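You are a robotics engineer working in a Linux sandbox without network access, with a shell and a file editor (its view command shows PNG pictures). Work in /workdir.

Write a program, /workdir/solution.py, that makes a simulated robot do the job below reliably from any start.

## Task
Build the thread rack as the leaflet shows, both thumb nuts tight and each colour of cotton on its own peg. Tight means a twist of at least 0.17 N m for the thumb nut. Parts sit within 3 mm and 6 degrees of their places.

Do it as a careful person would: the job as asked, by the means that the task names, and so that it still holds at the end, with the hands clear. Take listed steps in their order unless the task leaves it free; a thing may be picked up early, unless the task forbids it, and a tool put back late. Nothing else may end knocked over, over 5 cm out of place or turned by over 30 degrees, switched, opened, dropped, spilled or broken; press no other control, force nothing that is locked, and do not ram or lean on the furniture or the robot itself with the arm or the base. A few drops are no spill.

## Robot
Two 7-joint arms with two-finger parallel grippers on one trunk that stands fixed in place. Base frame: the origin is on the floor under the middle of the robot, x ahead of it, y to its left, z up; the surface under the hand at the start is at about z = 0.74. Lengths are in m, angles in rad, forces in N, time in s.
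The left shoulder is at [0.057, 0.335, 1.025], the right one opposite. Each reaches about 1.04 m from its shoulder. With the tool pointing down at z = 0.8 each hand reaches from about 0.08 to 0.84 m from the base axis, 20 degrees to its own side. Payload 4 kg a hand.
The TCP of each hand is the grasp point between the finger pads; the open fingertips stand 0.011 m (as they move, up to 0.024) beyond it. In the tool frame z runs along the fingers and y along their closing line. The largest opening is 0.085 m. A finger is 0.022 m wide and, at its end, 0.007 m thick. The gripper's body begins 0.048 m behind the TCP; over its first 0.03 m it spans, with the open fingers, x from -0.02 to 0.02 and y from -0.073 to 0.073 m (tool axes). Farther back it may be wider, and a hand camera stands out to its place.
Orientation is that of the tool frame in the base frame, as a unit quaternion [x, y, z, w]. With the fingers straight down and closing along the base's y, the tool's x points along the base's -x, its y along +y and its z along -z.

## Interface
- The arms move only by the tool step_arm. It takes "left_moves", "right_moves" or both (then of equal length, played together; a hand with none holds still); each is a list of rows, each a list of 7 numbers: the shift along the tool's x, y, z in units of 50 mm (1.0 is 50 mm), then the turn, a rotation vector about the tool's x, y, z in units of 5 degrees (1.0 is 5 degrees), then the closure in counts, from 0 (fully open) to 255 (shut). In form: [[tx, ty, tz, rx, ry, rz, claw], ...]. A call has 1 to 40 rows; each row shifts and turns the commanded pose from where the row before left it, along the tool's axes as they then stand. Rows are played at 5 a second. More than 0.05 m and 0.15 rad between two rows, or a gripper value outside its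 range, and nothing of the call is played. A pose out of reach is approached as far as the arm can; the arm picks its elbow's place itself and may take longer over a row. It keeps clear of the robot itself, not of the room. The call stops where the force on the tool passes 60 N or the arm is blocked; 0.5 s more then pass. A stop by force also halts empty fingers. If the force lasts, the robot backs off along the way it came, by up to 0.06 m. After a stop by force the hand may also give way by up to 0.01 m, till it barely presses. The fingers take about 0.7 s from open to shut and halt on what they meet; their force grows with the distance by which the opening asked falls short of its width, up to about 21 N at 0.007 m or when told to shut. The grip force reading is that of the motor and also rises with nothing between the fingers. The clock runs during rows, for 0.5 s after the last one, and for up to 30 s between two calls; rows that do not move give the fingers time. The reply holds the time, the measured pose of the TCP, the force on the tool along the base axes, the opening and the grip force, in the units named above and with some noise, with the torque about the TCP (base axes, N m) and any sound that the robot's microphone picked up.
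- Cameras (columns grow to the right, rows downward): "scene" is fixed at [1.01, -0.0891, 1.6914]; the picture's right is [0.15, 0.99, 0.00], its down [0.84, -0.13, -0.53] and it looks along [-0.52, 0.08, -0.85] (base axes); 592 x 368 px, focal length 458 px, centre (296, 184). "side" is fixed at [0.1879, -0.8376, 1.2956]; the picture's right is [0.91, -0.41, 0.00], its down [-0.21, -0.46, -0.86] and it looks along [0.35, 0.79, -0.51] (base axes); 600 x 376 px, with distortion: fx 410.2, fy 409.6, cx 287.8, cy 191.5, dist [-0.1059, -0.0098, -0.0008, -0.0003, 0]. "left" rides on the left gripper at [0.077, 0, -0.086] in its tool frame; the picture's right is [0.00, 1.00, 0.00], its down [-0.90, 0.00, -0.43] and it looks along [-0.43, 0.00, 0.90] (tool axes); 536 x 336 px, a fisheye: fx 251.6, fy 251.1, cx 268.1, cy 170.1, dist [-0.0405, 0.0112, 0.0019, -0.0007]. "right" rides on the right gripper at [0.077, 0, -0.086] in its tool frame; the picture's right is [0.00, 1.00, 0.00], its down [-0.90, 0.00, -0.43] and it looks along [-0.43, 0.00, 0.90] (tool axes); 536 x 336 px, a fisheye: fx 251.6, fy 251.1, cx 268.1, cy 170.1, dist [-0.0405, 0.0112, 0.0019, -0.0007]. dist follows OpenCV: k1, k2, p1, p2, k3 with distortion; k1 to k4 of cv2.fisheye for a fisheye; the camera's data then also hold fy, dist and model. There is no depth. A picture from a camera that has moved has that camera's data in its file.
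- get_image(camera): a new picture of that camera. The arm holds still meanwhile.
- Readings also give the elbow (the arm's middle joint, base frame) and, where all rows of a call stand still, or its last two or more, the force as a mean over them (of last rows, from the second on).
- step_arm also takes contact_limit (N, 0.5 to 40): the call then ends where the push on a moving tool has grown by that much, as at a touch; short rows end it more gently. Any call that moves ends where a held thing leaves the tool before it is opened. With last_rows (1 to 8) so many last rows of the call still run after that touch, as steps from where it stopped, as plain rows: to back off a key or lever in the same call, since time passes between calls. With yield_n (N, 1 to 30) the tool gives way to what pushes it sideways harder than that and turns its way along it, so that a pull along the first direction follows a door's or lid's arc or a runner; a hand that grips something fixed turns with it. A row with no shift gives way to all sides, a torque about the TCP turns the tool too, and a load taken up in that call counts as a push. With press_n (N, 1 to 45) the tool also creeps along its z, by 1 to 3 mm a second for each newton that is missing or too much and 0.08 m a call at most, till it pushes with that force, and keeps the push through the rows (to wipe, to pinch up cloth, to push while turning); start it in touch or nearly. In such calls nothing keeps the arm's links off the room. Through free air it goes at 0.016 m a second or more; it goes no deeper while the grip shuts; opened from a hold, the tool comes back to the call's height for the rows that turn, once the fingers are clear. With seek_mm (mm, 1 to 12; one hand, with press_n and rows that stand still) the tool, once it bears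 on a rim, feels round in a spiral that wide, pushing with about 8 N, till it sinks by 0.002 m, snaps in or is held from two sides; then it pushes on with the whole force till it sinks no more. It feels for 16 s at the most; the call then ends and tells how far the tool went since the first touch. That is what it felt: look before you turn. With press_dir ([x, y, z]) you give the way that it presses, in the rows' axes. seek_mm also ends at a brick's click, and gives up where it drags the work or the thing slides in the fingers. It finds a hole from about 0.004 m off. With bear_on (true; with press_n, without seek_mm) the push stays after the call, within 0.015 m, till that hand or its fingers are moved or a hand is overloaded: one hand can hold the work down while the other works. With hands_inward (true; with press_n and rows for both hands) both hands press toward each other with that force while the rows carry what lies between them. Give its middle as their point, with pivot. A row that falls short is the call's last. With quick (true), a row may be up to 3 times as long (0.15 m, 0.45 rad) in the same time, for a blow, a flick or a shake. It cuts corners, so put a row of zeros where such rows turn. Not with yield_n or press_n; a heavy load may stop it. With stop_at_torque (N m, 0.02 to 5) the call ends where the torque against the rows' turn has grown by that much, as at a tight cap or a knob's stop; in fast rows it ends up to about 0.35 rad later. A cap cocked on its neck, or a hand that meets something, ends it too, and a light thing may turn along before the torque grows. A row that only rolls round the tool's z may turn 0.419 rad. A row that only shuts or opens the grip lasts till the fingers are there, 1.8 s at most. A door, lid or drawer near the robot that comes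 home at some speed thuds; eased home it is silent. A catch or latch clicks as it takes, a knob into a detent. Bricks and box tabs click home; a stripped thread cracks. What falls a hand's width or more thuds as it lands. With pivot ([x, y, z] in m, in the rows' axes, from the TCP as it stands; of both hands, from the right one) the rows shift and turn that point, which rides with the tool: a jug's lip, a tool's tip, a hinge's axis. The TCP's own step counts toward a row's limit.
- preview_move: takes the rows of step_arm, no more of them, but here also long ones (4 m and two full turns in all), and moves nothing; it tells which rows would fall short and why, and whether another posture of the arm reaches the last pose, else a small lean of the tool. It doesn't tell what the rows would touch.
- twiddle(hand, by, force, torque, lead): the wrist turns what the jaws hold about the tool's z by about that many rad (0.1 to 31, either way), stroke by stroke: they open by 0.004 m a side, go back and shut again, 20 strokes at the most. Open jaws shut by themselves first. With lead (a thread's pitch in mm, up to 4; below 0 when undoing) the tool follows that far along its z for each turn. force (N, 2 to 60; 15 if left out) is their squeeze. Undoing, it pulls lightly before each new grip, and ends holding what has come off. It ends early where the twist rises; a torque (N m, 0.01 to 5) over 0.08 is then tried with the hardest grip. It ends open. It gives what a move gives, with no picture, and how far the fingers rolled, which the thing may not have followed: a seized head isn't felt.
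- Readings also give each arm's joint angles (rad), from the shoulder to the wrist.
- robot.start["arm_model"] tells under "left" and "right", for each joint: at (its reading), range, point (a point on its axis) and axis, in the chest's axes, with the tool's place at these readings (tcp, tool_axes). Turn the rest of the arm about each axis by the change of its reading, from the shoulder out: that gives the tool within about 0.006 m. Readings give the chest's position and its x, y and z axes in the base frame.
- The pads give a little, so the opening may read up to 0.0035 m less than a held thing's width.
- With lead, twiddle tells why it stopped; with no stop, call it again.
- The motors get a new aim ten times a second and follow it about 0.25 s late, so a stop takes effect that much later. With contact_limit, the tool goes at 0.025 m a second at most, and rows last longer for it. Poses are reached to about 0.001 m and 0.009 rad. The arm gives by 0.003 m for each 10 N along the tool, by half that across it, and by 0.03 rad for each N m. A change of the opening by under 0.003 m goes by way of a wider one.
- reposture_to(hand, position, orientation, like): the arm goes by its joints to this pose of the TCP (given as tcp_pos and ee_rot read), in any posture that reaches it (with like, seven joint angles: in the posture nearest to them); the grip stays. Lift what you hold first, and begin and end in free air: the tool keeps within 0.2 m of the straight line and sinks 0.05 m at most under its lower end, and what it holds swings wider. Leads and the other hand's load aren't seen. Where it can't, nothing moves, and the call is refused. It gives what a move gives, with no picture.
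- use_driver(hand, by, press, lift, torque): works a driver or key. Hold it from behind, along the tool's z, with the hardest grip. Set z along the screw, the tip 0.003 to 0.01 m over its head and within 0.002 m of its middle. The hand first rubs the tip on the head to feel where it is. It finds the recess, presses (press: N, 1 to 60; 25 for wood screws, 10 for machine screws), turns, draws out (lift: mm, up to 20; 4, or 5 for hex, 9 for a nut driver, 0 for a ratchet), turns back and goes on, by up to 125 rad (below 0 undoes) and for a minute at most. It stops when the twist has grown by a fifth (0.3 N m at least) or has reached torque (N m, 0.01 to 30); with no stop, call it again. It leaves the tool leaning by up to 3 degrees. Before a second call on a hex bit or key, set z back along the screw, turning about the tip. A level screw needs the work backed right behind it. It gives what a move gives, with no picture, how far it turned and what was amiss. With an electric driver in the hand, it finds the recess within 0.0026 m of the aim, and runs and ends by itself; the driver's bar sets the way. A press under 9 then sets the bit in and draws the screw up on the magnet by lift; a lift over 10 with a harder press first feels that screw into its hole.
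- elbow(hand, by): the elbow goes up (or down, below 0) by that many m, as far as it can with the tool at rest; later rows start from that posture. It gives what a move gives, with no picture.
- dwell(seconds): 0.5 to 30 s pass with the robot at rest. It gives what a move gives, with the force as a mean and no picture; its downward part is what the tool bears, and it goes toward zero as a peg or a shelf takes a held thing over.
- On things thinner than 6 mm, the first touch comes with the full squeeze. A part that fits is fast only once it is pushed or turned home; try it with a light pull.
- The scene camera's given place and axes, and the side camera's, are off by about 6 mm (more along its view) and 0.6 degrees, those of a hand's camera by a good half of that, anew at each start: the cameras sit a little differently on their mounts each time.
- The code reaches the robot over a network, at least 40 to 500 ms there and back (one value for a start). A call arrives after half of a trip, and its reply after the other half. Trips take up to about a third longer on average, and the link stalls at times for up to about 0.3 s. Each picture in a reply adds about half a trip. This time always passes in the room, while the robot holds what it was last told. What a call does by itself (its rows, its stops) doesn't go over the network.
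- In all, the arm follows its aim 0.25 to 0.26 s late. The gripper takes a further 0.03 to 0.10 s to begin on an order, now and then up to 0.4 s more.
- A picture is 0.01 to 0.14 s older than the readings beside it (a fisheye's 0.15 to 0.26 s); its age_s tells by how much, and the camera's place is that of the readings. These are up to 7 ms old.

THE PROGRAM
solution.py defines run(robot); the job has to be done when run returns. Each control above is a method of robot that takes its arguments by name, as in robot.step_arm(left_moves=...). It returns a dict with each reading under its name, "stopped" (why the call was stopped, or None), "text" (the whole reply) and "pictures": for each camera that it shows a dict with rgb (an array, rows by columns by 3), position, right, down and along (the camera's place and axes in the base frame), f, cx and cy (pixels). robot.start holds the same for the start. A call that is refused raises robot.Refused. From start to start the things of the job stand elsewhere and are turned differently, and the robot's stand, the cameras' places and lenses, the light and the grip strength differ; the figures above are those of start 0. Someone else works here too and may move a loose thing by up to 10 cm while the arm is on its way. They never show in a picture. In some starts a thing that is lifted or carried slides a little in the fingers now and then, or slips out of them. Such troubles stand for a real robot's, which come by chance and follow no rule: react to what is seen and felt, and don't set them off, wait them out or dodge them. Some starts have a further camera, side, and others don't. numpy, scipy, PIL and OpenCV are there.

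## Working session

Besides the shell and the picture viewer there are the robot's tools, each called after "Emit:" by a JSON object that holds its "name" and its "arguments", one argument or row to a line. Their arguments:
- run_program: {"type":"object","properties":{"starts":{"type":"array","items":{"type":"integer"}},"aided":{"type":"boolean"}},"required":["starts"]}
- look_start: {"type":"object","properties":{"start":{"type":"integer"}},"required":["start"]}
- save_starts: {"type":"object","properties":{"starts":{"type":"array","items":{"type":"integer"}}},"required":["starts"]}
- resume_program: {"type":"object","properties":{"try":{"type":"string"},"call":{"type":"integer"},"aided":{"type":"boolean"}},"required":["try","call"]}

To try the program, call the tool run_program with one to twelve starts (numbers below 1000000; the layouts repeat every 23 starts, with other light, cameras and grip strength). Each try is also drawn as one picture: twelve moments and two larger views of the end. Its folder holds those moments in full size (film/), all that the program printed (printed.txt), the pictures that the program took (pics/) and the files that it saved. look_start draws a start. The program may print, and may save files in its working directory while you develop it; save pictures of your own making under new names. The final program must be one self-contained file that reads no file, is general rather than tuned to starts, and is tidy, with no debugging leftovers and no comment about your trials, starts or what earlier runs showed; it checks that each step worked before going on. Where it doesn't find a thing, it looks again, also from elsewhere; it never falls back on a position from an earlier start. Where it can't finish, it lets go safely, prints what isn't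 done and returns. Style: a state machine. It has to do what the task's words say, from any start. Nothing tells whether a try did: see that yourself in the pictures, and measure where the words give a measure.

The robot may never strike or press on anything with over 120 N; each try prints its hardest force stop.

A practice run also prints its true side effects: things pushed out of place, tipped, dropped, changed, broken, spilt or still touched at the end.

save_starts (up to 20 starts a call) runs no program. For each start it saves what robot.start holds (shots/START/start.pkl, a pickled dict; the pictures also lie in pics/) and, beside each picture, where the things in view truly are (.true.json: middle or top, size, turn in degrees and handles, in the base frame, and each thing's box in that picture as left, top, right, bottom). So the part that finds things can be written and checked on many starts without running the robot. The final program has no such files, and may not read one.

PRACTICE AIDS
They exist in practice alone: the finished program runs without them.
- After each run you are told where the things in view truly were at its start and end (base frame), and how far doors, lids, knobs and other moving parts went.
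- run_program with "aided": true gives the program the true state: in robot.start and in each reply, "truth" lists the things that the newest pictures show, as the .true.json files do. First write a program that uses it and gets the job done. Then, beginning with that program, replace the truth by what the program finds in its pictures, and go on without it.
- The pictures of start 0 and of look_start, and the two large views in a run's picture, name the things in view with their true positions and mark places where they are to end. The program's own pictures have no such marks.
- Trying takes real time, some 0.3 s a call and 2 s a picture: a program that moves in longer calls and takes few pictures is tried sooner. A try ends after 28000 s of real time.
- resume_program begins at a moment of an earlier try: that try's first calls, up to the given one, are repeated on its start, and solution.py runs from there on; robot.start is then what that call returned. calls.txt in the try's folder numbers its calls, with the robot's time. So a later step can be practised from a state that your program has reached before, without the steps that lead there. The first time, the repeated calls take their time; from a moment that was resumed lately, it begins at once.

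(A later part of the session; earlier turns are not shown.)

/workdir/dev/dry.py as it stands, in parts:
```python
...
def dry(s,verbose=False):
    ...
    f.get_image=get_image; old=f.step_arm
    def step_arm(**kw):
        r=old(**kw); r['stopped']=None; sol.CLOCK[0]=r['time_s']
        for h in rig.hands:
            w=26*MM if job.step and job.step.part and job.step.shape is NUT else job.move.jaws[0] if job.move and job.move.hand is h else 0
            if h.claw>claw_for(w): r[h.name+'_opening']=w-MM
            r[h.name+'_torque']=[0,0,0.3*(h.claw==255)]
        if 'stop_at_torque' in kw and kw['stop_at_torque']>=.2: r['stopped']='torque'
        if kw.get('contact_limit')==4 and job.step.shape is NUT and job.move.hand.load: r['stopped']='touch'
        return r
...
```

```bash
cd /workdir; cat src/70_handling.py | tail -n +231
```

```text
        return [step for step in self.steps[1:] if step.part and not self.sits(step, 0.28) and step.part.seen > 80]

    def stands_high(self, step):
        """Whether the newest views show the step's nut well above its seat."""
        others = [other for other in self.rig.things if other is not step.part]
        low, high = (fit(Thing(NUT, shifted(step.part.pose, height * Z)), self.views, others, LEVEL, (3, 2))
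                     for height in (0, 0.8 * NUT_TRAVEL))
        note("  high", step.name, low.score, high.score, low.seen)  # DBG
        return high.score > low.score + 0.08


class Fitting:
    """Feels a load into its place, end by end, with light pecks where the opening is likeliest to be."""

    OVER, STROKE, CAUGHT, PECKS = 3 * MM, 9 * MM, 2.5 * MM, 12
    GRID = np.stack(np.meshgrid(*[np.arange(-4, 4.1, 0.25)] * 2, indexing="ij"), axis=-1)

    def __init__(self, rack, hand, step):
        self.rack, self.hand, self.step, self.joint = rack, hand, step, JOINTS[step.shape]
        self.attitude, self.depth = attitude_for(hand, step.goal), self.joint.depth * MM
        if self.attitude is None:
            raise Trouble(f"the {step.name} cannot go into its place as it is held")
        hand.rig.attempt = [(hand, step.goal @ self.attitude @ inverse(hand.load.hold))]
        near_camera = (self.attitude @ inverse(hand.load.hold) @ frame(0.01 * X))[:3, 3]
        self.order = np.argsort(np.linalg.norm(self.joint.ends * MM - near_camera, axis=1))
        self.ends = self.joint.ends[self.order] * MM
        self.along = unit(self.ends[-1] - self.ends[0])
        spread = np.sum(self.GRID ** 2, axis=-1)
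        self.beliefs = [np.exp(-spread / 1.3) + 0.05 * np.exp(-spread / 6) for _ in self.ends]

    def tool_pose(self, offsets):
        """The tool's pose at which the ends stand so far from their places."""
        ends = self.ends + offsets
        tilted = frame(ends[0]) @ turn(np.cross(self.along, unit(ends[-1] - ends[0]))) @ frame(-self.ends[0])
        return self.step.goal @ tilted @ self.attitude @ inverse(self.hand.load.hold)

    def at_heights(self, offsets, heights):
        return self.tool_pose(np.c_[offsets[:, :2], np.broadcast_to(heights, len(offsets))])

    def look(self):
        """Where the ends stand, by a new picture."""
        hand = self.hand
        if not is_gripping(hand, hand.load.jaws):
            raise Trouble(f"the {hand.load.thing} has left the fingers")
        self.rack.locate([*self.rack.views[-1:], hand.look()], self.step)
        return self.step.misses(hand.load.thing.pose)[self.order]

    def hover(self):
        """Brings the load to just over its place, the first end lowest."""
        hand, level, self.rack.views = self.hand, 0 * self.ends, []
        heights = self.depth + self.STROKE * np.arange(len(self.ends))
        hand.go(hand.raised(self.at_heights(level, heights)[None], 0.03)[0])
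        self.look()
        hand.follow([self.at_heights(level, heights + 8 * MM)], 5 * MM, contact_limit=TOUCH)
        return self.look()

    def peck(self, end, offsets):
        """Tries to get this end in, while the ends before it stay in; returns where they all stand then."""
        hand, window, belief = self.hand, np.array(self.joint.windows[end]), self.beliefs[end]
        inset = self.joint.insets[end] * MM * self.along * (1 if end == 0 else -1)
        chance = ndimage.gaussian_filter(belief, 0.6 * window / 0.25, mode="constant")
        aims = offsets.copy()
        aims[end:] = inset + np.r_[self.GRID.reshape(-1, 2)[chance.argmax()], 0] * MM
        aims += ((aims[end] - aims) @ self.along)[:, None] * self.along
        over = self.depth + self.OVER + self.STROKE * np.maximum(np.arange(len(aims)) - end, -1)
        hand.follow([self.at_heights(offsets, over), self.at_heights(aims, over)], 2 * MM, contact_limit=10)
        stopped = hand.follow([self.at_heights(aims, over - self.STROKE * (np.arange(len(aims)) >= end))], 0.8 * MM,
                              contact_limit=5 if len(aims) == 1 else 3)
        offsets = self.look()
        note("PECK", self.step.name, end, aims[end, :2] / MM, "->", offsets.ravel() / MM, "stop" if stopped else "free", hand.force)  # DBG
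        if self.outside(offsets)[end]:
            belief *= 1 - 0.9 * np.exp(-np.sum(((self.GRID - (offsets[end] - inset)[:2] / MM) / window) ** 2, axis=-1) ** 2)
        return offsets

    def outside(self, offsets):
        """Which ends are not in: one that is barely below its rim counts only if it is near its place."""
        sunk, astray = self.depth - offsets[:, 2], np.abs(offsets[:, :2]) / MM > np.array(self.joint.windows[:len(offsets)]) + 1.2
        return (sunk < self.CAUGHT) | (sunk < 1.7 * self.CAUGHT) & astray.any(axis=1)

    def push(self, offsets):
        """Pushes the load straight down to its seat; returns where its ends stand then."""
        self.hand.follow([self.at_heights(offsets, height) for height in (min(offsets[:, 2].min(), 3 * MM), -1.5 * MM)],
                         np.array([3 * MM, MM]), contact_limit=8)
        offsets = self.look()
        note("HOME", self.step.name, offsets.ravel() / MM, self.hand.force)  # DBG
        return offsets

    def feel_thread(self, offsets):
        """Lowers a nut till it rests on the start of its thread."""
        self.hand.follow([self.at_heights(offsets, MM)], 0.8 * MM, contact_limit=4)
        height = self.step.misses(self.hand.pose @ self.hand.load.hold)[0, 2]
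        note("THREAD", height / MM, self.hand.force)  # DBG
        if height < 3 * MM:
            raise Trouble(f"the {self.step.name} is not on its stud")

    def run(self):
        offsets, pushes = self.hover(), 0
        for _ in range(self.PECKS * len(self.ends)):
            if self.outside(offsets).any():
                offsets = self.peck(np.argmax(self.outside(offsets)), offsets)
            elif self.step.shape is NUT:
                return self.feel_thread(offsets)
            elif offsets[:, 2].max() > (2 + pushes) * MM:
                offsets, pushes = self.push(offsets), pushes + 1
            else:
                return None
        raise Trouble(f"the {self.step.name} did not go into its place")


# ---------------------------------------------------------------- screwing

NUT_JAWS, THREAD = np.array([26, 35]) * MM, 1 * MM
SNUG, FIRM, TIGHT = 0.15, 0.2, 0.27


@dataclass
class Stroke:
    """A clockwise turn of a hand round the stud: its grip on the nut, and the angles that it passes."""
    cost: float
    hand: Hand
    step: Step
    grip: np.ndarray
    angles: np.ndarray

    def poses(self, angles):
        """The tool's poses at these angles, going down with the thread."""
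        centre = self.step.part.pose[:3, 3]
        return [level_frame(centre + THREAD * (angle - self.angles[0]) / (2 * np.pi) * Z, angle) @ self.grip for angle in angles]

    def sink(self, by):
        """Notes that the nut has gone down its thread, at most to its seat."""
        nut = self.step.part
        nut.pose = shifted(nut.pose, -min(by, self.step.misses(nut.pose)[0, 2]) * Z)

    def reached(self):
        """The angle at which the hand stands."""
        middle = self.angles.mean()
        return middle + wrapped(yaw_of(self.hand.pose @ inverse(self.grip)) - middle)

    @property
    def brisk(self):
        """How fast the hand may turn: fastest where only its wrist rolls."""
        return dict(turning=0.38, quick=True) if tilt_of(self.grip) > 3.1 else {}

    def turn_nut(self, opening, torque, angles, **pace):
        """Grips the nut and turns it; returns the angle turned, and whether the torque ended the stroke."""
        hand = self.hand
        hand.claw = claw_for(opening)
        stopped = hand.follow(self.poses(angles[1:]), rest=0, wait=1, stop_at_torque=torque, **pace)
        note("turned", torque, stopped and stopped[:90], hand.opening / MM, hand.force, hand.reading("torque") * 100, np.degrees(self.angles[0] - self.reached()), hand.rig.reply.get("sound"))  # DBG
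        if not is_gripping(hand, NUT_JAWS) or stopped and "torque" not in stopped:
            raise Trouble(f"the {self.step.name} could not be turned: {stopped or 'it is not between the fingers'}")
        return self.angles[0] - self.reached(), bool(stopped)

    def twists(self):
        """Turns the nut on in short steps with the hardest grip, and yields the twist that stays after each."""
        hand = self.hand
        while True:
            self.swing_back()
            hand.shut()
            for angle in np.arange(self.angles[0], self.angles[-1], -0.1)[1:]:
                if hand.follow(self.poses([angle]), turning=0.04, rest=0) or not is_gripping(hand, NUT_JAWS):
                    raise Trouble(f"the fingers lost the {self.step.name}")
                note("TWIST", hand.reading("torque")[2], np.degrees(self.angles[0] - self.reached()), hand.opening / MM, hand.force, hand.reading("grip_force"))  # DBG
                yield hand.reading("torque")[2]

    def swing_back(self):
        hand = self.hand
        hand.claw = claw_for(NUT_JAWS[1])
        angles = np.linspace(self.reached(), self.angles[0], len(self.angles))
        if hand.follow(self.poses(angles), wait=1, **self.brisk):
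            raise Trouble(f"the {hand.name} hand could not swing back")


def strokes_of(hand, step):
    """For each slant of the tool, the longest strokes that the hand can make round the step's stud."""
    grips = grips_of(NUT)
    grips = grips[grips.jaws[:, 1] > NUT_JAWS[1] - MM]
    slants = np.round(np.degrees(np.arctan2(grips.poses[:, 0, 2], -grips.poses[:, 2, 2])))
    grips = grips[np.concatenate([np.flatnonzero(slants == slant)[np.argsort(grips.costs[slants == slant])[:3]]
                                  for slant in np.unique(slants[np.abs(slants) < 80])])]
    options = Options(hand, step.part, frame(step.goal[:3, 3]), grips)
    options.weigh(*np.nonzero(~options.exact), whole=True)
    for grip, hold, poses, costs in zip(grips.poses, grips.costs, options.poses, options.cost):
        rolls = hand.posture(poses)[2]
        for first in np.flatnonzero(np.isfinite(costs)):
            turns = (first - np.arange(NUT.turns)) % NUT.turns
            smooth = np.isfinite(costs[turns[1:]]) & (np.abs(np.diff(rolls[turns])) < 0.6)
            for count in range(2, 2 + int(np.cumprod(smooth).sum())):
                angles = (first - np.arange(count)) * 2 * np.pi / NUT.turns
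                yield Stroke(hold + costs[turns[:count]].max() + 10 / np.ptp(angles), hand, step, grip, angles)
```

```bash
cd /workdir; python3 - <<'E'
p='dev/dry.py'; s=open(p).read()
s=s.replace("""    def step_arm(**kw):
        r=old(**kw)""","""    def step_arm(**kw):
        if kw.get('stop_at_torque',0)>=.2:
            for k in ('left_moves','right_moves'):
                if k in kw: kw[k]=kw[k][:3]
        r=old(**kw)""")
open(p,'w').write(s)
E
cd /tmp/dryrun; timeout 500 python3 /workdir/dev/dry.py 7 2>&1 | tail -30
```

```text
7 t 889 cpu 26
   The rack is built and both thumb nuts are tight.
```

```bash
cd /workdir; cat src/40_arm.py src/50_motion.py
```

```text
# ---------------------------------------------------------------- arms

FULL_OPENING = 0.085
ROW_SHIFT, ROW_TURN = 0.045, 0.14
SHORT = "out of reach"


def claw_for(opening):
    return float(np.clip(255 * (1 - opening / (FULL_OPENING + 0.001)), 0, 255))


class Arm:
    """One arm: its readings, its kinematics and its plain moves."""

    def __init__(self, rig, name):
        self.rig, self.name = rig, name
        self.model = rig.robot.start["arm_model"][name]
        self.chest = np.array(rig.reply["chest position"], float)
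        points = np.array(self.model["point"])
        self.shoulder = self.chest + [points[0][0], points[0][1], points[1][2]]
        self.upper = np.linalg.norm(points[3] - points[1])
        self.fore = np.linalg.norm(points[5] - points[3])
        self.tool = np.linalg.norm(np.array(self.model["tcp"]) - points[5])
        self.roll_sign = np.sign(np.dot(self.model["axis"][6], self.model["tool_axes"][2]))
        self.offset, self.skew = np.zeros(3), np.eye(3)
        self.claw = 0.0
        self.aim = self.pose

    def reading(self, key):
        return np.array(self.rig.reply[f"{self.name}_{key}"], float)

    @property
    def pose(self):
        """The tool's pose: its reading, less the error that the last picture's data showed."""
        axes = Rotation.from_quat(self.reading("ee_rot")).as_matrix()
        return frame(self.reading("tcp_pos") + self.offset, self.skew @ axes)

    @property
    def opening(self):
        return float(self.reading("opening"))

    @property
    def force(self):
        steady = f"{self.name}_mean force" in self.rig.reply
        return self.reading("mean force" if steady else "force")

    def adopt(self, pose):
        """Takes the tool's pose from a picture, which gives it more exactly than the reading."""
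        before = self.pose
        self.offset = pose[:3, 3] - self.reading("tcp_pos")
        self.skew = pose[:3, :3] @ Rotation.from_quat(self.reading("ee_rot")).as_matrix().T
        self.aim = self.aim @ inverse(before) @ pose

    # kinematics

    def posture(self, poses):
        """For poses (n, 4, 4), with the elbow up: spare reach, wrist bend, last joint, elbow, wrist."""
        tool_x, tool_z = poses[:, :3, 0], poses[:, :3, 2]
        wrist = poses[:, :3, 3] - self.tool * tool_z
        length = np.linalg.norm(wrist - self.shoulder, axis=1)
        out = unit(wrist - self.shoulder)
        hinge = unit(np.cross(Z, out))
        used = np.minimum(length, self.upper + self.fore - 1e-6)
        along = (self.upper ** 2 - self.fore ** 2 + used ** 2) / (2 * used)
        rise = np.sqrt(np.maximum(self.upper ** 2 - along ** 2, 0))
        elbow = self.shoulder + along[:, None] * out + rise[:, None] * np.cross(out, hinge)
        forearm = unit(wrist - elbow)
        bend = np.arccos(np.clip(np.sum(forearm * tool_z, axis=1), -1, 1))
        pin = unit(np.cross(forearm, tool_z))
        pin *= np.where(np.sum(pin * hinge, axis=1) < -0.5, -1, 1)[:, None]
        zero = np.cross(tool_z, pin)
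        roll = np.arctan2(np.sum(np.cross(zero, tool_x) * tool_z, axis=1), np.sum(zero * tool_x, axis=1))
        spare = np.minimum(self.upper + self.fore - length, length - 0.27)
        return spare, bend, roll, elbow, wrist

    @property
    def is_twisted(self):
        """Whether the arm has got into another posture than the one that its moves are planned for."""
        _, bend, roll, _, _ = self.posture(self.pose[None])
        return bend[0] > 0.3 and abs(self.roll_sign * self.reading("joint angles")[6] - roll[0]) > 1.2

    def forward(self, joints):
        pose = np.eye(4)
        for angle, at, point, axis in zip(joints, self.model["at"], self.model["point"], self.model["axis"]):
            pose = pose @ frame(point) @ turn(unit(axis) * (angle - at)) @ frame(-np.array(point))
        return frame(self.chest) @ pose @ frame(self.model["tcp"], np.array(self.model["tool_axes"]).T)

    def elbow_up_joints(self, pose):
        _, bend, roll, _, wrist = self.posture(pose[None])
        out = wrist[0] - self.shoulder
        swing = np.arctan2(out[1], out[0]) * np.sign(self.model["axis"][0][2])

        def miss(joints):
            error = inverse(pose) @ self.forward(joints)
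            return np.r_[error[:3, 3], 0.3 * rotation_vector(error), joints[2]]

        return least_squares(miss, [swing, 0.5, 0, 1.3, 0, bend[0], self.roll_sign * roll[0]]).x

    def strain(self, poses):
        """What the poses cost the arm; infinite where it cannot take them."""
        spare, bend, roll, _, _ = self.posture(poses)
        cost = (2 * np.exp(-np.abs(spare) / 0.02) + 4 * np.exp(-np.abs(spare) / 0.004) + np.exp((bend - 2.0) / 0.12)
                + 1.5 * np.exp(-bend / 0.2) + np.exp((np.abs(roll) - 2.7) / 0.3))
        return np.where((spare > 1.5 * MM) & (bend < 1.99) & (np.abs(roll) < 2.8), cost, np.inf)

    def polar(self, pose):
        """The wrist's bearing, distance and height from the shoulder, the tool's z as seen that way, and its roll."""
        out = pose[:3, 3] - self.tool * pose[:3, 2] - self.shoulder
        bearing = np.arctan2(out[1], out[0])
        seen = turn(-bearing * Z) @ pose
        roll = yaw_of(inverse(frame_zx(0 * Z, seen[:3, 2], np.cross(seen[:3, 2], Y))) @ seen)
        return np.array([bearing, np.hypot(out[0], out[1]), out[2], *seen[:3, 2], roll])

    def from_polar(self, polar):
        bearing, distance, height, *tool_z, roll = polar
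        seen = frame_zx([distance, 0, height] + self.tool * unit(tool_z), tool_z, np.cross(tool_z, Y))
        return level_frame(self.shoulder, bearing) @ seen @ turn(roll * Z)

    def sweep(self, start, goal, spacing=0.025):
        """Poses on the way round the shoulder to the goal, rolling the way that the last joint allows."""
        first, last = self.polar(start), self.polar(goal)
        for polar, pose in ((first, start), (last, goal)):
            roll = self.posture(pose[None])[2][0]
            polar[6] = roll + wrapped(polar[6] - roll) if abs(polar[6]) > 1.8 and abs(roll) > 1.8 else polar[6]
        if abs(first[6]) > 2.0 and gap(start, self.pose)[1] < 0.5:
            joint = self.roll_sign * self.reading("joint angles")[6]
            first[6] = joint + wrapped(first[6] - joint)
        change = np.abs(last - first)
        length = max(gap(start, goal)[0], 0.17 * (change[6] + change[0]), 0.2 * np.linalg.norm(change[3:6]))
        return np.array([self.from_polar(first + share * (last - first))
                         for share in np.linspace(0, 1, 2 + int(length / spacing))])

    def raised(self, poses, lift):
        """The poses lifted, and moved in or out where that would take them out of reach."""
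        out = poses[:, :3, 3] - self.tool * poses[:, :3, 2] - self.shoulder
        length, distance = np.linalg.norm(out, axis=1), np.hypot(out[:, 0], out[:, 1])
        least, most = (np.sqrt(np.maximum(limit ** 2 - (out[:, 2] + lift) ** 2, 0.01))
                       for limit in (np.minimum(length, 0.3), np.maximum(length, self.upper + self.fore - 0.015)))
        poses = poses.copy()
        poses[:, :2, 3] += out[:, :2] * (np.clip(distance, least, most) / distance - 1)[:, None]
        poses[:, 2, 3] += lift
        return poses

    # moves

    def rows(self, poses, step, turning):
        """Rows that pass along the poses at an even pace; step is a row's length, for all poses or for each."""
        poses = [self.aim, *poses]
        legs = np.array([gap(a, b) for a, b in zip(poses, poses[1:])])
        clock = np.r_[0, np.cumsum(np.maximum(legs[:, 0] / step, legs[:, 1] / turning) + 1e-6)]
        rows, at = [], self.aim
        for place in np.interp(np.linspace(0, clock[-1], 2 + int(clock[-1]))[1:], clock, np.arange(len(poses))):
            leg = min(int(place), len(legs) - 1)
            following = between(poses[leg], poses[leg + 1], place - leg)
            change = inverse(at) @ following
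            rows.append([*(change[:3, 3] / 0.05).tolist(),
                         *(np.degrees(rotation_vector(change)) / 5).tolist(), self.claw])
            at = following
        return rows

    def still(self, count):
        return [[0.0] * 6 + [self.claw] for _ in range(count)]

    def play(self, rows, **options):
        """Plays rows; returns why the arm was stopped, or None."""
        for first in range(0, len(rows), 40):
            reply = self.rig.call("step_arm", **{f"{self.name}_moves": rows[first:first + 40]}, **options)
            if reply["stopped"] or SHORT in reply["text"]:
                return reply["stopped"] or SHORT
        return None

    def follow(self, poses, step=ROW_SHIFT, rest=1, wait=0, turning=ROW_TURN, **options):
        """Moves through the poses, between so many still rows; returns why the arm was stopped, or None."""
        stopped = self.play(self.still(wait) + self.rows(poses, step, turning) + self.still(rest), **options)
        if not stopped and self.is_at(poses[-1]):
            self.aim = between(poses[-1], self.pose, 0.25)
        else:
            self.aim = poses[-1] if not stopped and self.is_pressing else self.pose
        return stopped

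    @property
    def is_pressing(self):
        return np.linalg.norm(self.force) > 6

    def is_at(self, pose, distance=6 * MM, angle=0.04):
        return bool(np.all(np.array(gap(self.pose, pose)) < [distance, angle]))

    def set_opening(self, opening):
        self.claw = claw_for(opening)
        self.play(self.still(1))

    def shut(self):
        self.claw = 255.0
        self.play(self.still(1))

    def special(self, control, **arguments):
        """A control that leaves the tool at a pose of its own choosing."""
        reply = self.rig.call(control, hand=self.name, **arguments)
        self.aim = self.pose
        return reply

    def reposture(self, pose):
        """Goes by the joints to the pose, with the elbow up."""
        self.special("reposture_to", position=(pose[:3, 3] - self.offset).tolist(),
                     orientation=Rotation.from_matrix(pose[:3, :3]).as_quat().tolist(),
                     like=self.elbow_up_joints(pose).tolist())


# ---------------------------------------------------------------- moving among things

LIFTS = np.arange(14) * 0.025
ROOM = 0.04
MAST = rod(-66, 0, (700, 1700), 80)
GAZES = orientations((0, 0.3, 0.6, 0.9, 1.2), 12, 12)


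def cheapest_levels(toll):
    """For each station the level of the cheapest way that climbs at the first and comes down at the last."""
    total, choices = np.cumsum(toll[0]), []
    for station in toll[1:]:
        options = np.array([np.r_[np.inf, total[:-1]] + 0.4, total, np.r_[total[1:], np.inf] + 0.4])
        choices.append(options.argmin(axis=0) - 1)
        total = options.min(axis=0) + station
    levels = [np.argmin(total + np.cumsum(toll[-1]) - toll[-1])]
    for choice in choices[::-1]:
        levels.append(levels[-1] + choice[levels[-1]])
    return levels[::-1]


class Load:
    """A thing between the fingers; its hold is its pose in the tool's axes."""

    # How far the hold may be off: across the pads, along their closing line, and upward.
    FIRM = (1.0, 0.6, 0.06), (0.008, 0.002, 0.008)
    SLID = (1.0, 0.6, 8), (0.008, 0.002, 0.008)
    SWUNG = (0.5, 0.6, 6), (0.015, 0.2, 0.015)

    def __init__(self, thing, jaws, hold, upward):
        self.thing, self.jaws, self.hold, self.anchor = thing, jaws, hold, hold
        self.origin, self.upward, self.best = thing.pose, upward, 0.55

    @property
    def grips(self):
        return Grips(inverse(self.hold)[None], self.jaws[None], np.zeros(1))

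    def below(self, tool):
        """Where the thing would be if it had fallen from the tool at this pose, as high as it was taken from."""
        pose = tool @ self.hold
        if np.linalg.norm((pose - self.origin)[:2, 3]) < 0.02:
            return Thing(self.thing.shape, self.origin)
        return Thing(self.thing.shape, shifted(pose, (self.origin - pose)[2, 3] * Z))

    def fitted(self, view, others, hold, upward, freedom, reaches):
        trial = Thing(self.thing.shape, view.tool @ hold)
        axes = frame_zx(0 * Z, upward * [1, 0, 1], np.cross(Y, upward))
        return fit(trial, [view], others, leeway(*freedom, view.tool @ axes, trial.centre), reaches)

    def slid(self, view, others, firm):
        """The thing as the picture shows it if it has plainly slid down or, being long, swung; else None."""
        shape, upward = self.thing.shape, view.tool[2, :3]
        long, down = shape.size > 0.05, -unit(upward * [1, 0, 1])
        slides = [(0, 0)] if long else []
        if firm.score < 0.8 * self.best and shape is not NUT:
            slides = itertools.product(np.arange(-4, 25, 4) * MM, (0, -0.15, 0.15) if long else (0,))
        trials = [self.fitted(view, others, frame(drop * down) @ turn(pitch * Y) @ self.anchor, upward,
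                              self.SWUNG if long else self.SLID, (6, 3, 2)) for drop, pitch in slides]
        best = max((trial for trial in trials if trial.seen > 20 and (long or gap(trial.pose, firm.pose)[0] > 4 * MM)),
                   key=lambda trial: trial.score, default=firm)
        note("hold", self.thing, "firm", firm.score, firm.seen, deviation(view.tool @ self.anchor, firm.pose, view.tool, shape), "SLID" if best.score > max(firm.score + (0.05 if long else 0.1), 0.3) else "loose", best.score, best.seen, deviation(view.tool @ self.anchor, best.pose, view.tool, shape))  # DBG
        return best if best.score > max(firm.score + (0.05 if long else 0.1), 0.3) else None

    def measure(self, view, others):
        """Brings the hold up to date by a picture."""
        firm = self.fitted(view, others, self.anchor, self.upward, self.FIRM, (4, 2))
        slid = self.slid(view, others, firm)
        if slid:
            self.anchor = inverse(view.tool) @ slid.pose
        if slid or firm.score > 0.6 * self.best:
            seen = slid or firm
            self.hold, self.best = inverse(view.tool) @ seen.pose, max(self.best, seen.score)
        self.thing.pose = view.tool @ self.hold
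        view.load = Solids([solid.moved(self.hold) for solid in self.thing.shape.solids])


class Hand(Arm):
    """An arm with its camera and its load, which keeps clear of what has been found."""

    def __init__(self, rig, name):
        super().__init__(rig, name)
        self.camera = Camera()
        self.load = None

    @property
    def other(self):
        return next(hand for hand in self.rig.hands if hand is not self)

    def look(self):
        view = View(self.rig.picture(self.name), self.camera, self.opening)
        self.adopt(view.tool)
        if self.load:
            self.load.measure(view, self.rig.things)
        return view

    def obstacles(self, *without):
        trunk = [MAST, *(rod(*hand.shoulder[:2] / MM, (600, 1100), 130) for hand in self.rig.hands)]
        return Solids([solid for thing in self.rig.things if thing not in without for solid in thing.solids] + trunk)

    def body(self, opening, hold=None, shape=None):
        """Balls, in the tool's axes, for the hand and what it holds."""
        balls = hand_balls(int(round(np.clip(opening, 0, FULL_OPENING) / MM)))
        if hold is None:
            return balls
        return np.vstack([balls, np.c_[apply(hold, shape.balls[:, :3]), shape.balls[:, 3]]])

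    def own_body(self):
        if self.load:
            return self.body(self.opening, self.load.hold, self.load.thing.shape)
        return self.body((1 - self.claw / 255) * FULL_OPENING)

    def clearance(self, poses, body, obstacles):
        """For each pose the least gap to an obstacle, and the height of the lowest point over the floor."""
        _, _, _, elbow, wrist = self.posture(poses)
        forearm = wrist[:, None] + np.linspace(0, 1, 5)[:, None] * (elbow - wrist)[:, None]
        centres = np.concatenate([body[:, :3] @ poses[:, :3, :3].transpose(0, 2, 1) + poses[:, None, :3, 3], forearm], 1)
        radii = np.broadcast_to(np.r_[body[:, 3], [0.06] * 5], centres.shape[:2])
        gaps = obstacles.distance(np.c_[centres.reshape(-1, 3), radii.ravel()], ROOM).reshape(radii.shape)
        return gaps.min(axis=1), (centres[..., 2] - radii).min(axis=1) - self.rig.floor

    def route(self, goal):
        """The lowest roomy way to the goal, and the clearance along it."""
        sweep = self.sweep(self.aim, goal)
        poses = np.stack([self.raised(sweep, lift) for lift in LIFTS], axis=1)
        gaps, height = self.clearance(poses.reshape(-1, 4, 4), self.own_body(), self.obstacles())
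        gaps = np.minimum(gaps, height)
        toll = (1 + 40 * (1 - gaps / ROOM) ** 4 + 1000 * (gaps < 0) + 4 * np.clip(1 - height / 0.08, 0, 1)
                + 100 * np.isinf(self.strain(poses.reshape(-1, 4, 4)))).reshape(poses.shape[:2])
        levels = cheapest_levels(toll)
        cells = ([(0, level) for level in range(levels[0])] + list(enumerate(levels))
                 + [(len(sweep) - 1, level) for level in range(levels[-1])[::-1]])
        stations, levels = np.array(cells).T
        gaps = gaps.reshape(toll.shape)[stations, levels]
        if gaps.min() < min(gaps[0], gaps[-1], 0) - 2 * MM:
            raise Blocked(f"there is no free way for the {self.name} hand")
        return poses[stations, levels], gaps

    def travel(self, poses, gaps):
        """Passes along poses, slowly where there is little room or the wrist is nearly straight; True if it arrives."""
        pace = np.clip(ndimage.minimum_filter1d(self.posture(poses)[1], 3) / 0.6, 0.5, 1)
        stopped = self.follow(poses, pace * np.clip(1.2 * gaps, 0.012, ROW_SHIFT), turning=pace * ROW_TURN)
        if stopped not in (None, SHORT) or self.is_pressing:
            self.follow(self.raised(self.pose[None], 0.03), 0.012)
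            raise Trouble(f"the {self.name} hand was stopped on its way: {stopped or 'it touches something'}")
        return self.is_at(poses[-1])

    def go(self, goal):
        """Goes over and round things to a pose in free air; it makes sure of its place before it comes near them."""
        for remedy in (self.straighten, self.start_afresh, self.straighten, None):
            poses, gaps = self.route(goal)
            stage = 1 + max(np.flatnonzero(gaps > 0.85 * ROOM), default=0)
            legs = (slice(1, stage), slice(stage, None)) if 4 < stage < len(poses) else (slice(1, None),)
            gaps = ndimage.minimum_filter1d(gaps, 3)
            if all(self.travel(poses[leg], gaps[leg]) for leg in legs):
                return
            note("not there", self.name, deviation(goal, self.pose), self.reading("joint angles"))  # DBG
            if remedy:
                remedy()
        raise Blocked(f"the {self.name} hand did not reach its goal")

    def start_afresh(self):
        """Rises clear of everything and takes the usual posture, out to the side."""
        berth = shifted(self.berth, 0.1 * bool(self.load) * Z)
        note("afresh", self.name, self.reading("joint angles"))  # DBG
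        self.follow(self.raised(self.aim[None], max(berth[2, 3] - self.aim[2, 3], MM)), 0.03)
        if self.pose[2, 3] > berth[2, 3] - 0.12:
            self.reposture(berth)

    def straighten(self):
        """Brings the elbow back up where it has drifted aside."""
        if self.posture(self.pose[None])[3][0, 2] - self.reading("elbow")[2] > 0.015:
            self.special("elbow", by=0.2)

    def stance(self, bearing, distance, height, pitch=0.0):
        """A pose by the tool's bearing and distance from the shoulder, with the camera on the far side."""
        out = heading(bearing)
        position = self.shoulder * [1, 1, 0] + distance * out + height * Z
        return frame_zx(position, np.sin(pitch) * out - np.cos(pitch) * Z, out + Z)

    @property
    def berth(self):
        """The pose out to the side in which the arm leaves the table to the other one."""
        return self.stance(1.35 * np.sign(self.shoulder[1]), 0.36, 1.15)

    @property
    def is_parked(self):
        return self.is_at(self.berth, 0.02, 0.1)

    def park(self):
        if not self.is_parked:
            self.go(self.berth)

    def effort(self, poses):
        """About how many seconds it takes to get to each pose."""
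        roll = np.abs(self.posture(poses)[2] - self.posture(self.aim[None])[2])
        lean = np.linalg.norm(poses[:, :3, 2] - self.aim[:3, 2], axis=1)
        return np.maximum(np.linalg.norm(poses[:, :3, 3] - self.aim[:3, 3], axis=1) / 0.2, np.hypot(roll, lean) / 0.7)

    def viewpoints(self, point, distance, flattest=1.0):
        """Poses that aim the camera at the point from this distance, and what they cost the arm."""
        cameras = GAZES @ self.camera.mount
        poses = GAZES.copy()
        poses[:, :3, 3] = point - distance * cameras[:, :3, 2] - cameras[:, :3, 3]
        slant = np.arccos(-cameras[:, 2, 2])
        cost = self.strain(poses)
        usable = (slant <= flattest) & (cost < 1.5)
        return poses[usable], cost[usable]

    def first_free(self, poses, cost, margin=0.025):
        """The cheapest of the poses at which the hand has room, or None."""
        order, body, obstacles = np.argsort(cost), self.own_body(), self.obstacles()
        for first in range(0, len(order), 40):
            batch = poses[order[first:first + 40]]
            gaps, height = self.clearance(batch, body, obstacles)
            free = np.flatnonzero((gaps >= margin) & (height > 0.06))
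            if len(free):
                return batch[free[0]]
        return None

    def outlook(self, point, distance, earlier=(), **slants):
        """A free pose that shows the point: near at hand, from above, and unlike the earlier ones."""
        for farther in (1, 1.2, 1.5, 2):
            poses, cost = self.viewpoints(point, farther * distance, **slants)
            gaze = poses[:, :3, :3] @ self.camera.mount[:3, 2]
            cost = cost + 0.12 * self.effort(poses) + 2 * (1 + gaze[:, 2])
            for pose in earlier:
                cost += 3 * np.exp(-np.linalg.norm(gaze - pose[:3, :3] @ self.camera.mount[:3, 2], axis=1) / 0.4)
                cost += np.exp(-np.linalg.norm(poses[:, :3, 0] - pose[:3, 0], axis=1) / 0.8)
            pose = self.first_free(poses, cost)
            if pose is not None:
                return pose
        return None

    def handicap(self, point):
        """How awkward it is for this hand to look at the point."""
        poses, cost = self.viewpoints(point, 0.32)
        return np.min(cost + 2 * (1 + poses[:, 2, :3] @ self.camera.mount[:3, 2]), initial=9) \
            + 0.3 * np.linalg.norm(point - self.shoulder)


class Rig:
    """The robot with its newest readings, and the things that have been found."""

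    def __init__(self, robot):
        self.robot, self.reply, self.things = robot, robot.start, []
        self.floor, self.area, self.ground = TABLE, None, None
        self.attempt, self.shunned = [], []
        self.hands = [Hand(self, name) for name in ("left", "right")]

    def call(self, control, **arguments):
        try:
            self.reply = getattr(self.robot, control)(**arguments)
        except self.robot.Refused as refusal:
            raise Trouble(f"{control} was refused: {refusal}") from None
        return self.reply

    def picture(self, camera):
        return self.robot.get_image(camera=camera)["pictures"][camera]

    def all(self, *shapes):
        return [thing for thing in self.things if thing.shape in shapes]

    def on_table(self, points):
        """Whether the points lie where the table is known to be: among the things that stood on it."""
        return self.ground.find_simplex(points[:, :2]) >= 0
```

```bash
cd /workdir; python3 build.py --log --cap=2600 --real=5000 | tail -3; python3 dev/lint.py | grep -v "unused local" | head; rm -rf /tmp/src_020; cp -r src /tmp/src_020; df -h /workdir | tail -1; du -sh runs
```

```text
UNDEFINED run RESUME
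UNDEFINED run SKIP
UNDEFINED call CAP
UNDEFINED call REAL
unused _run
unused persistent_id
unused persistent_load
attrs? []
/dev/vda        252G  9.7G   72G  12% /
7.1G	runs
```

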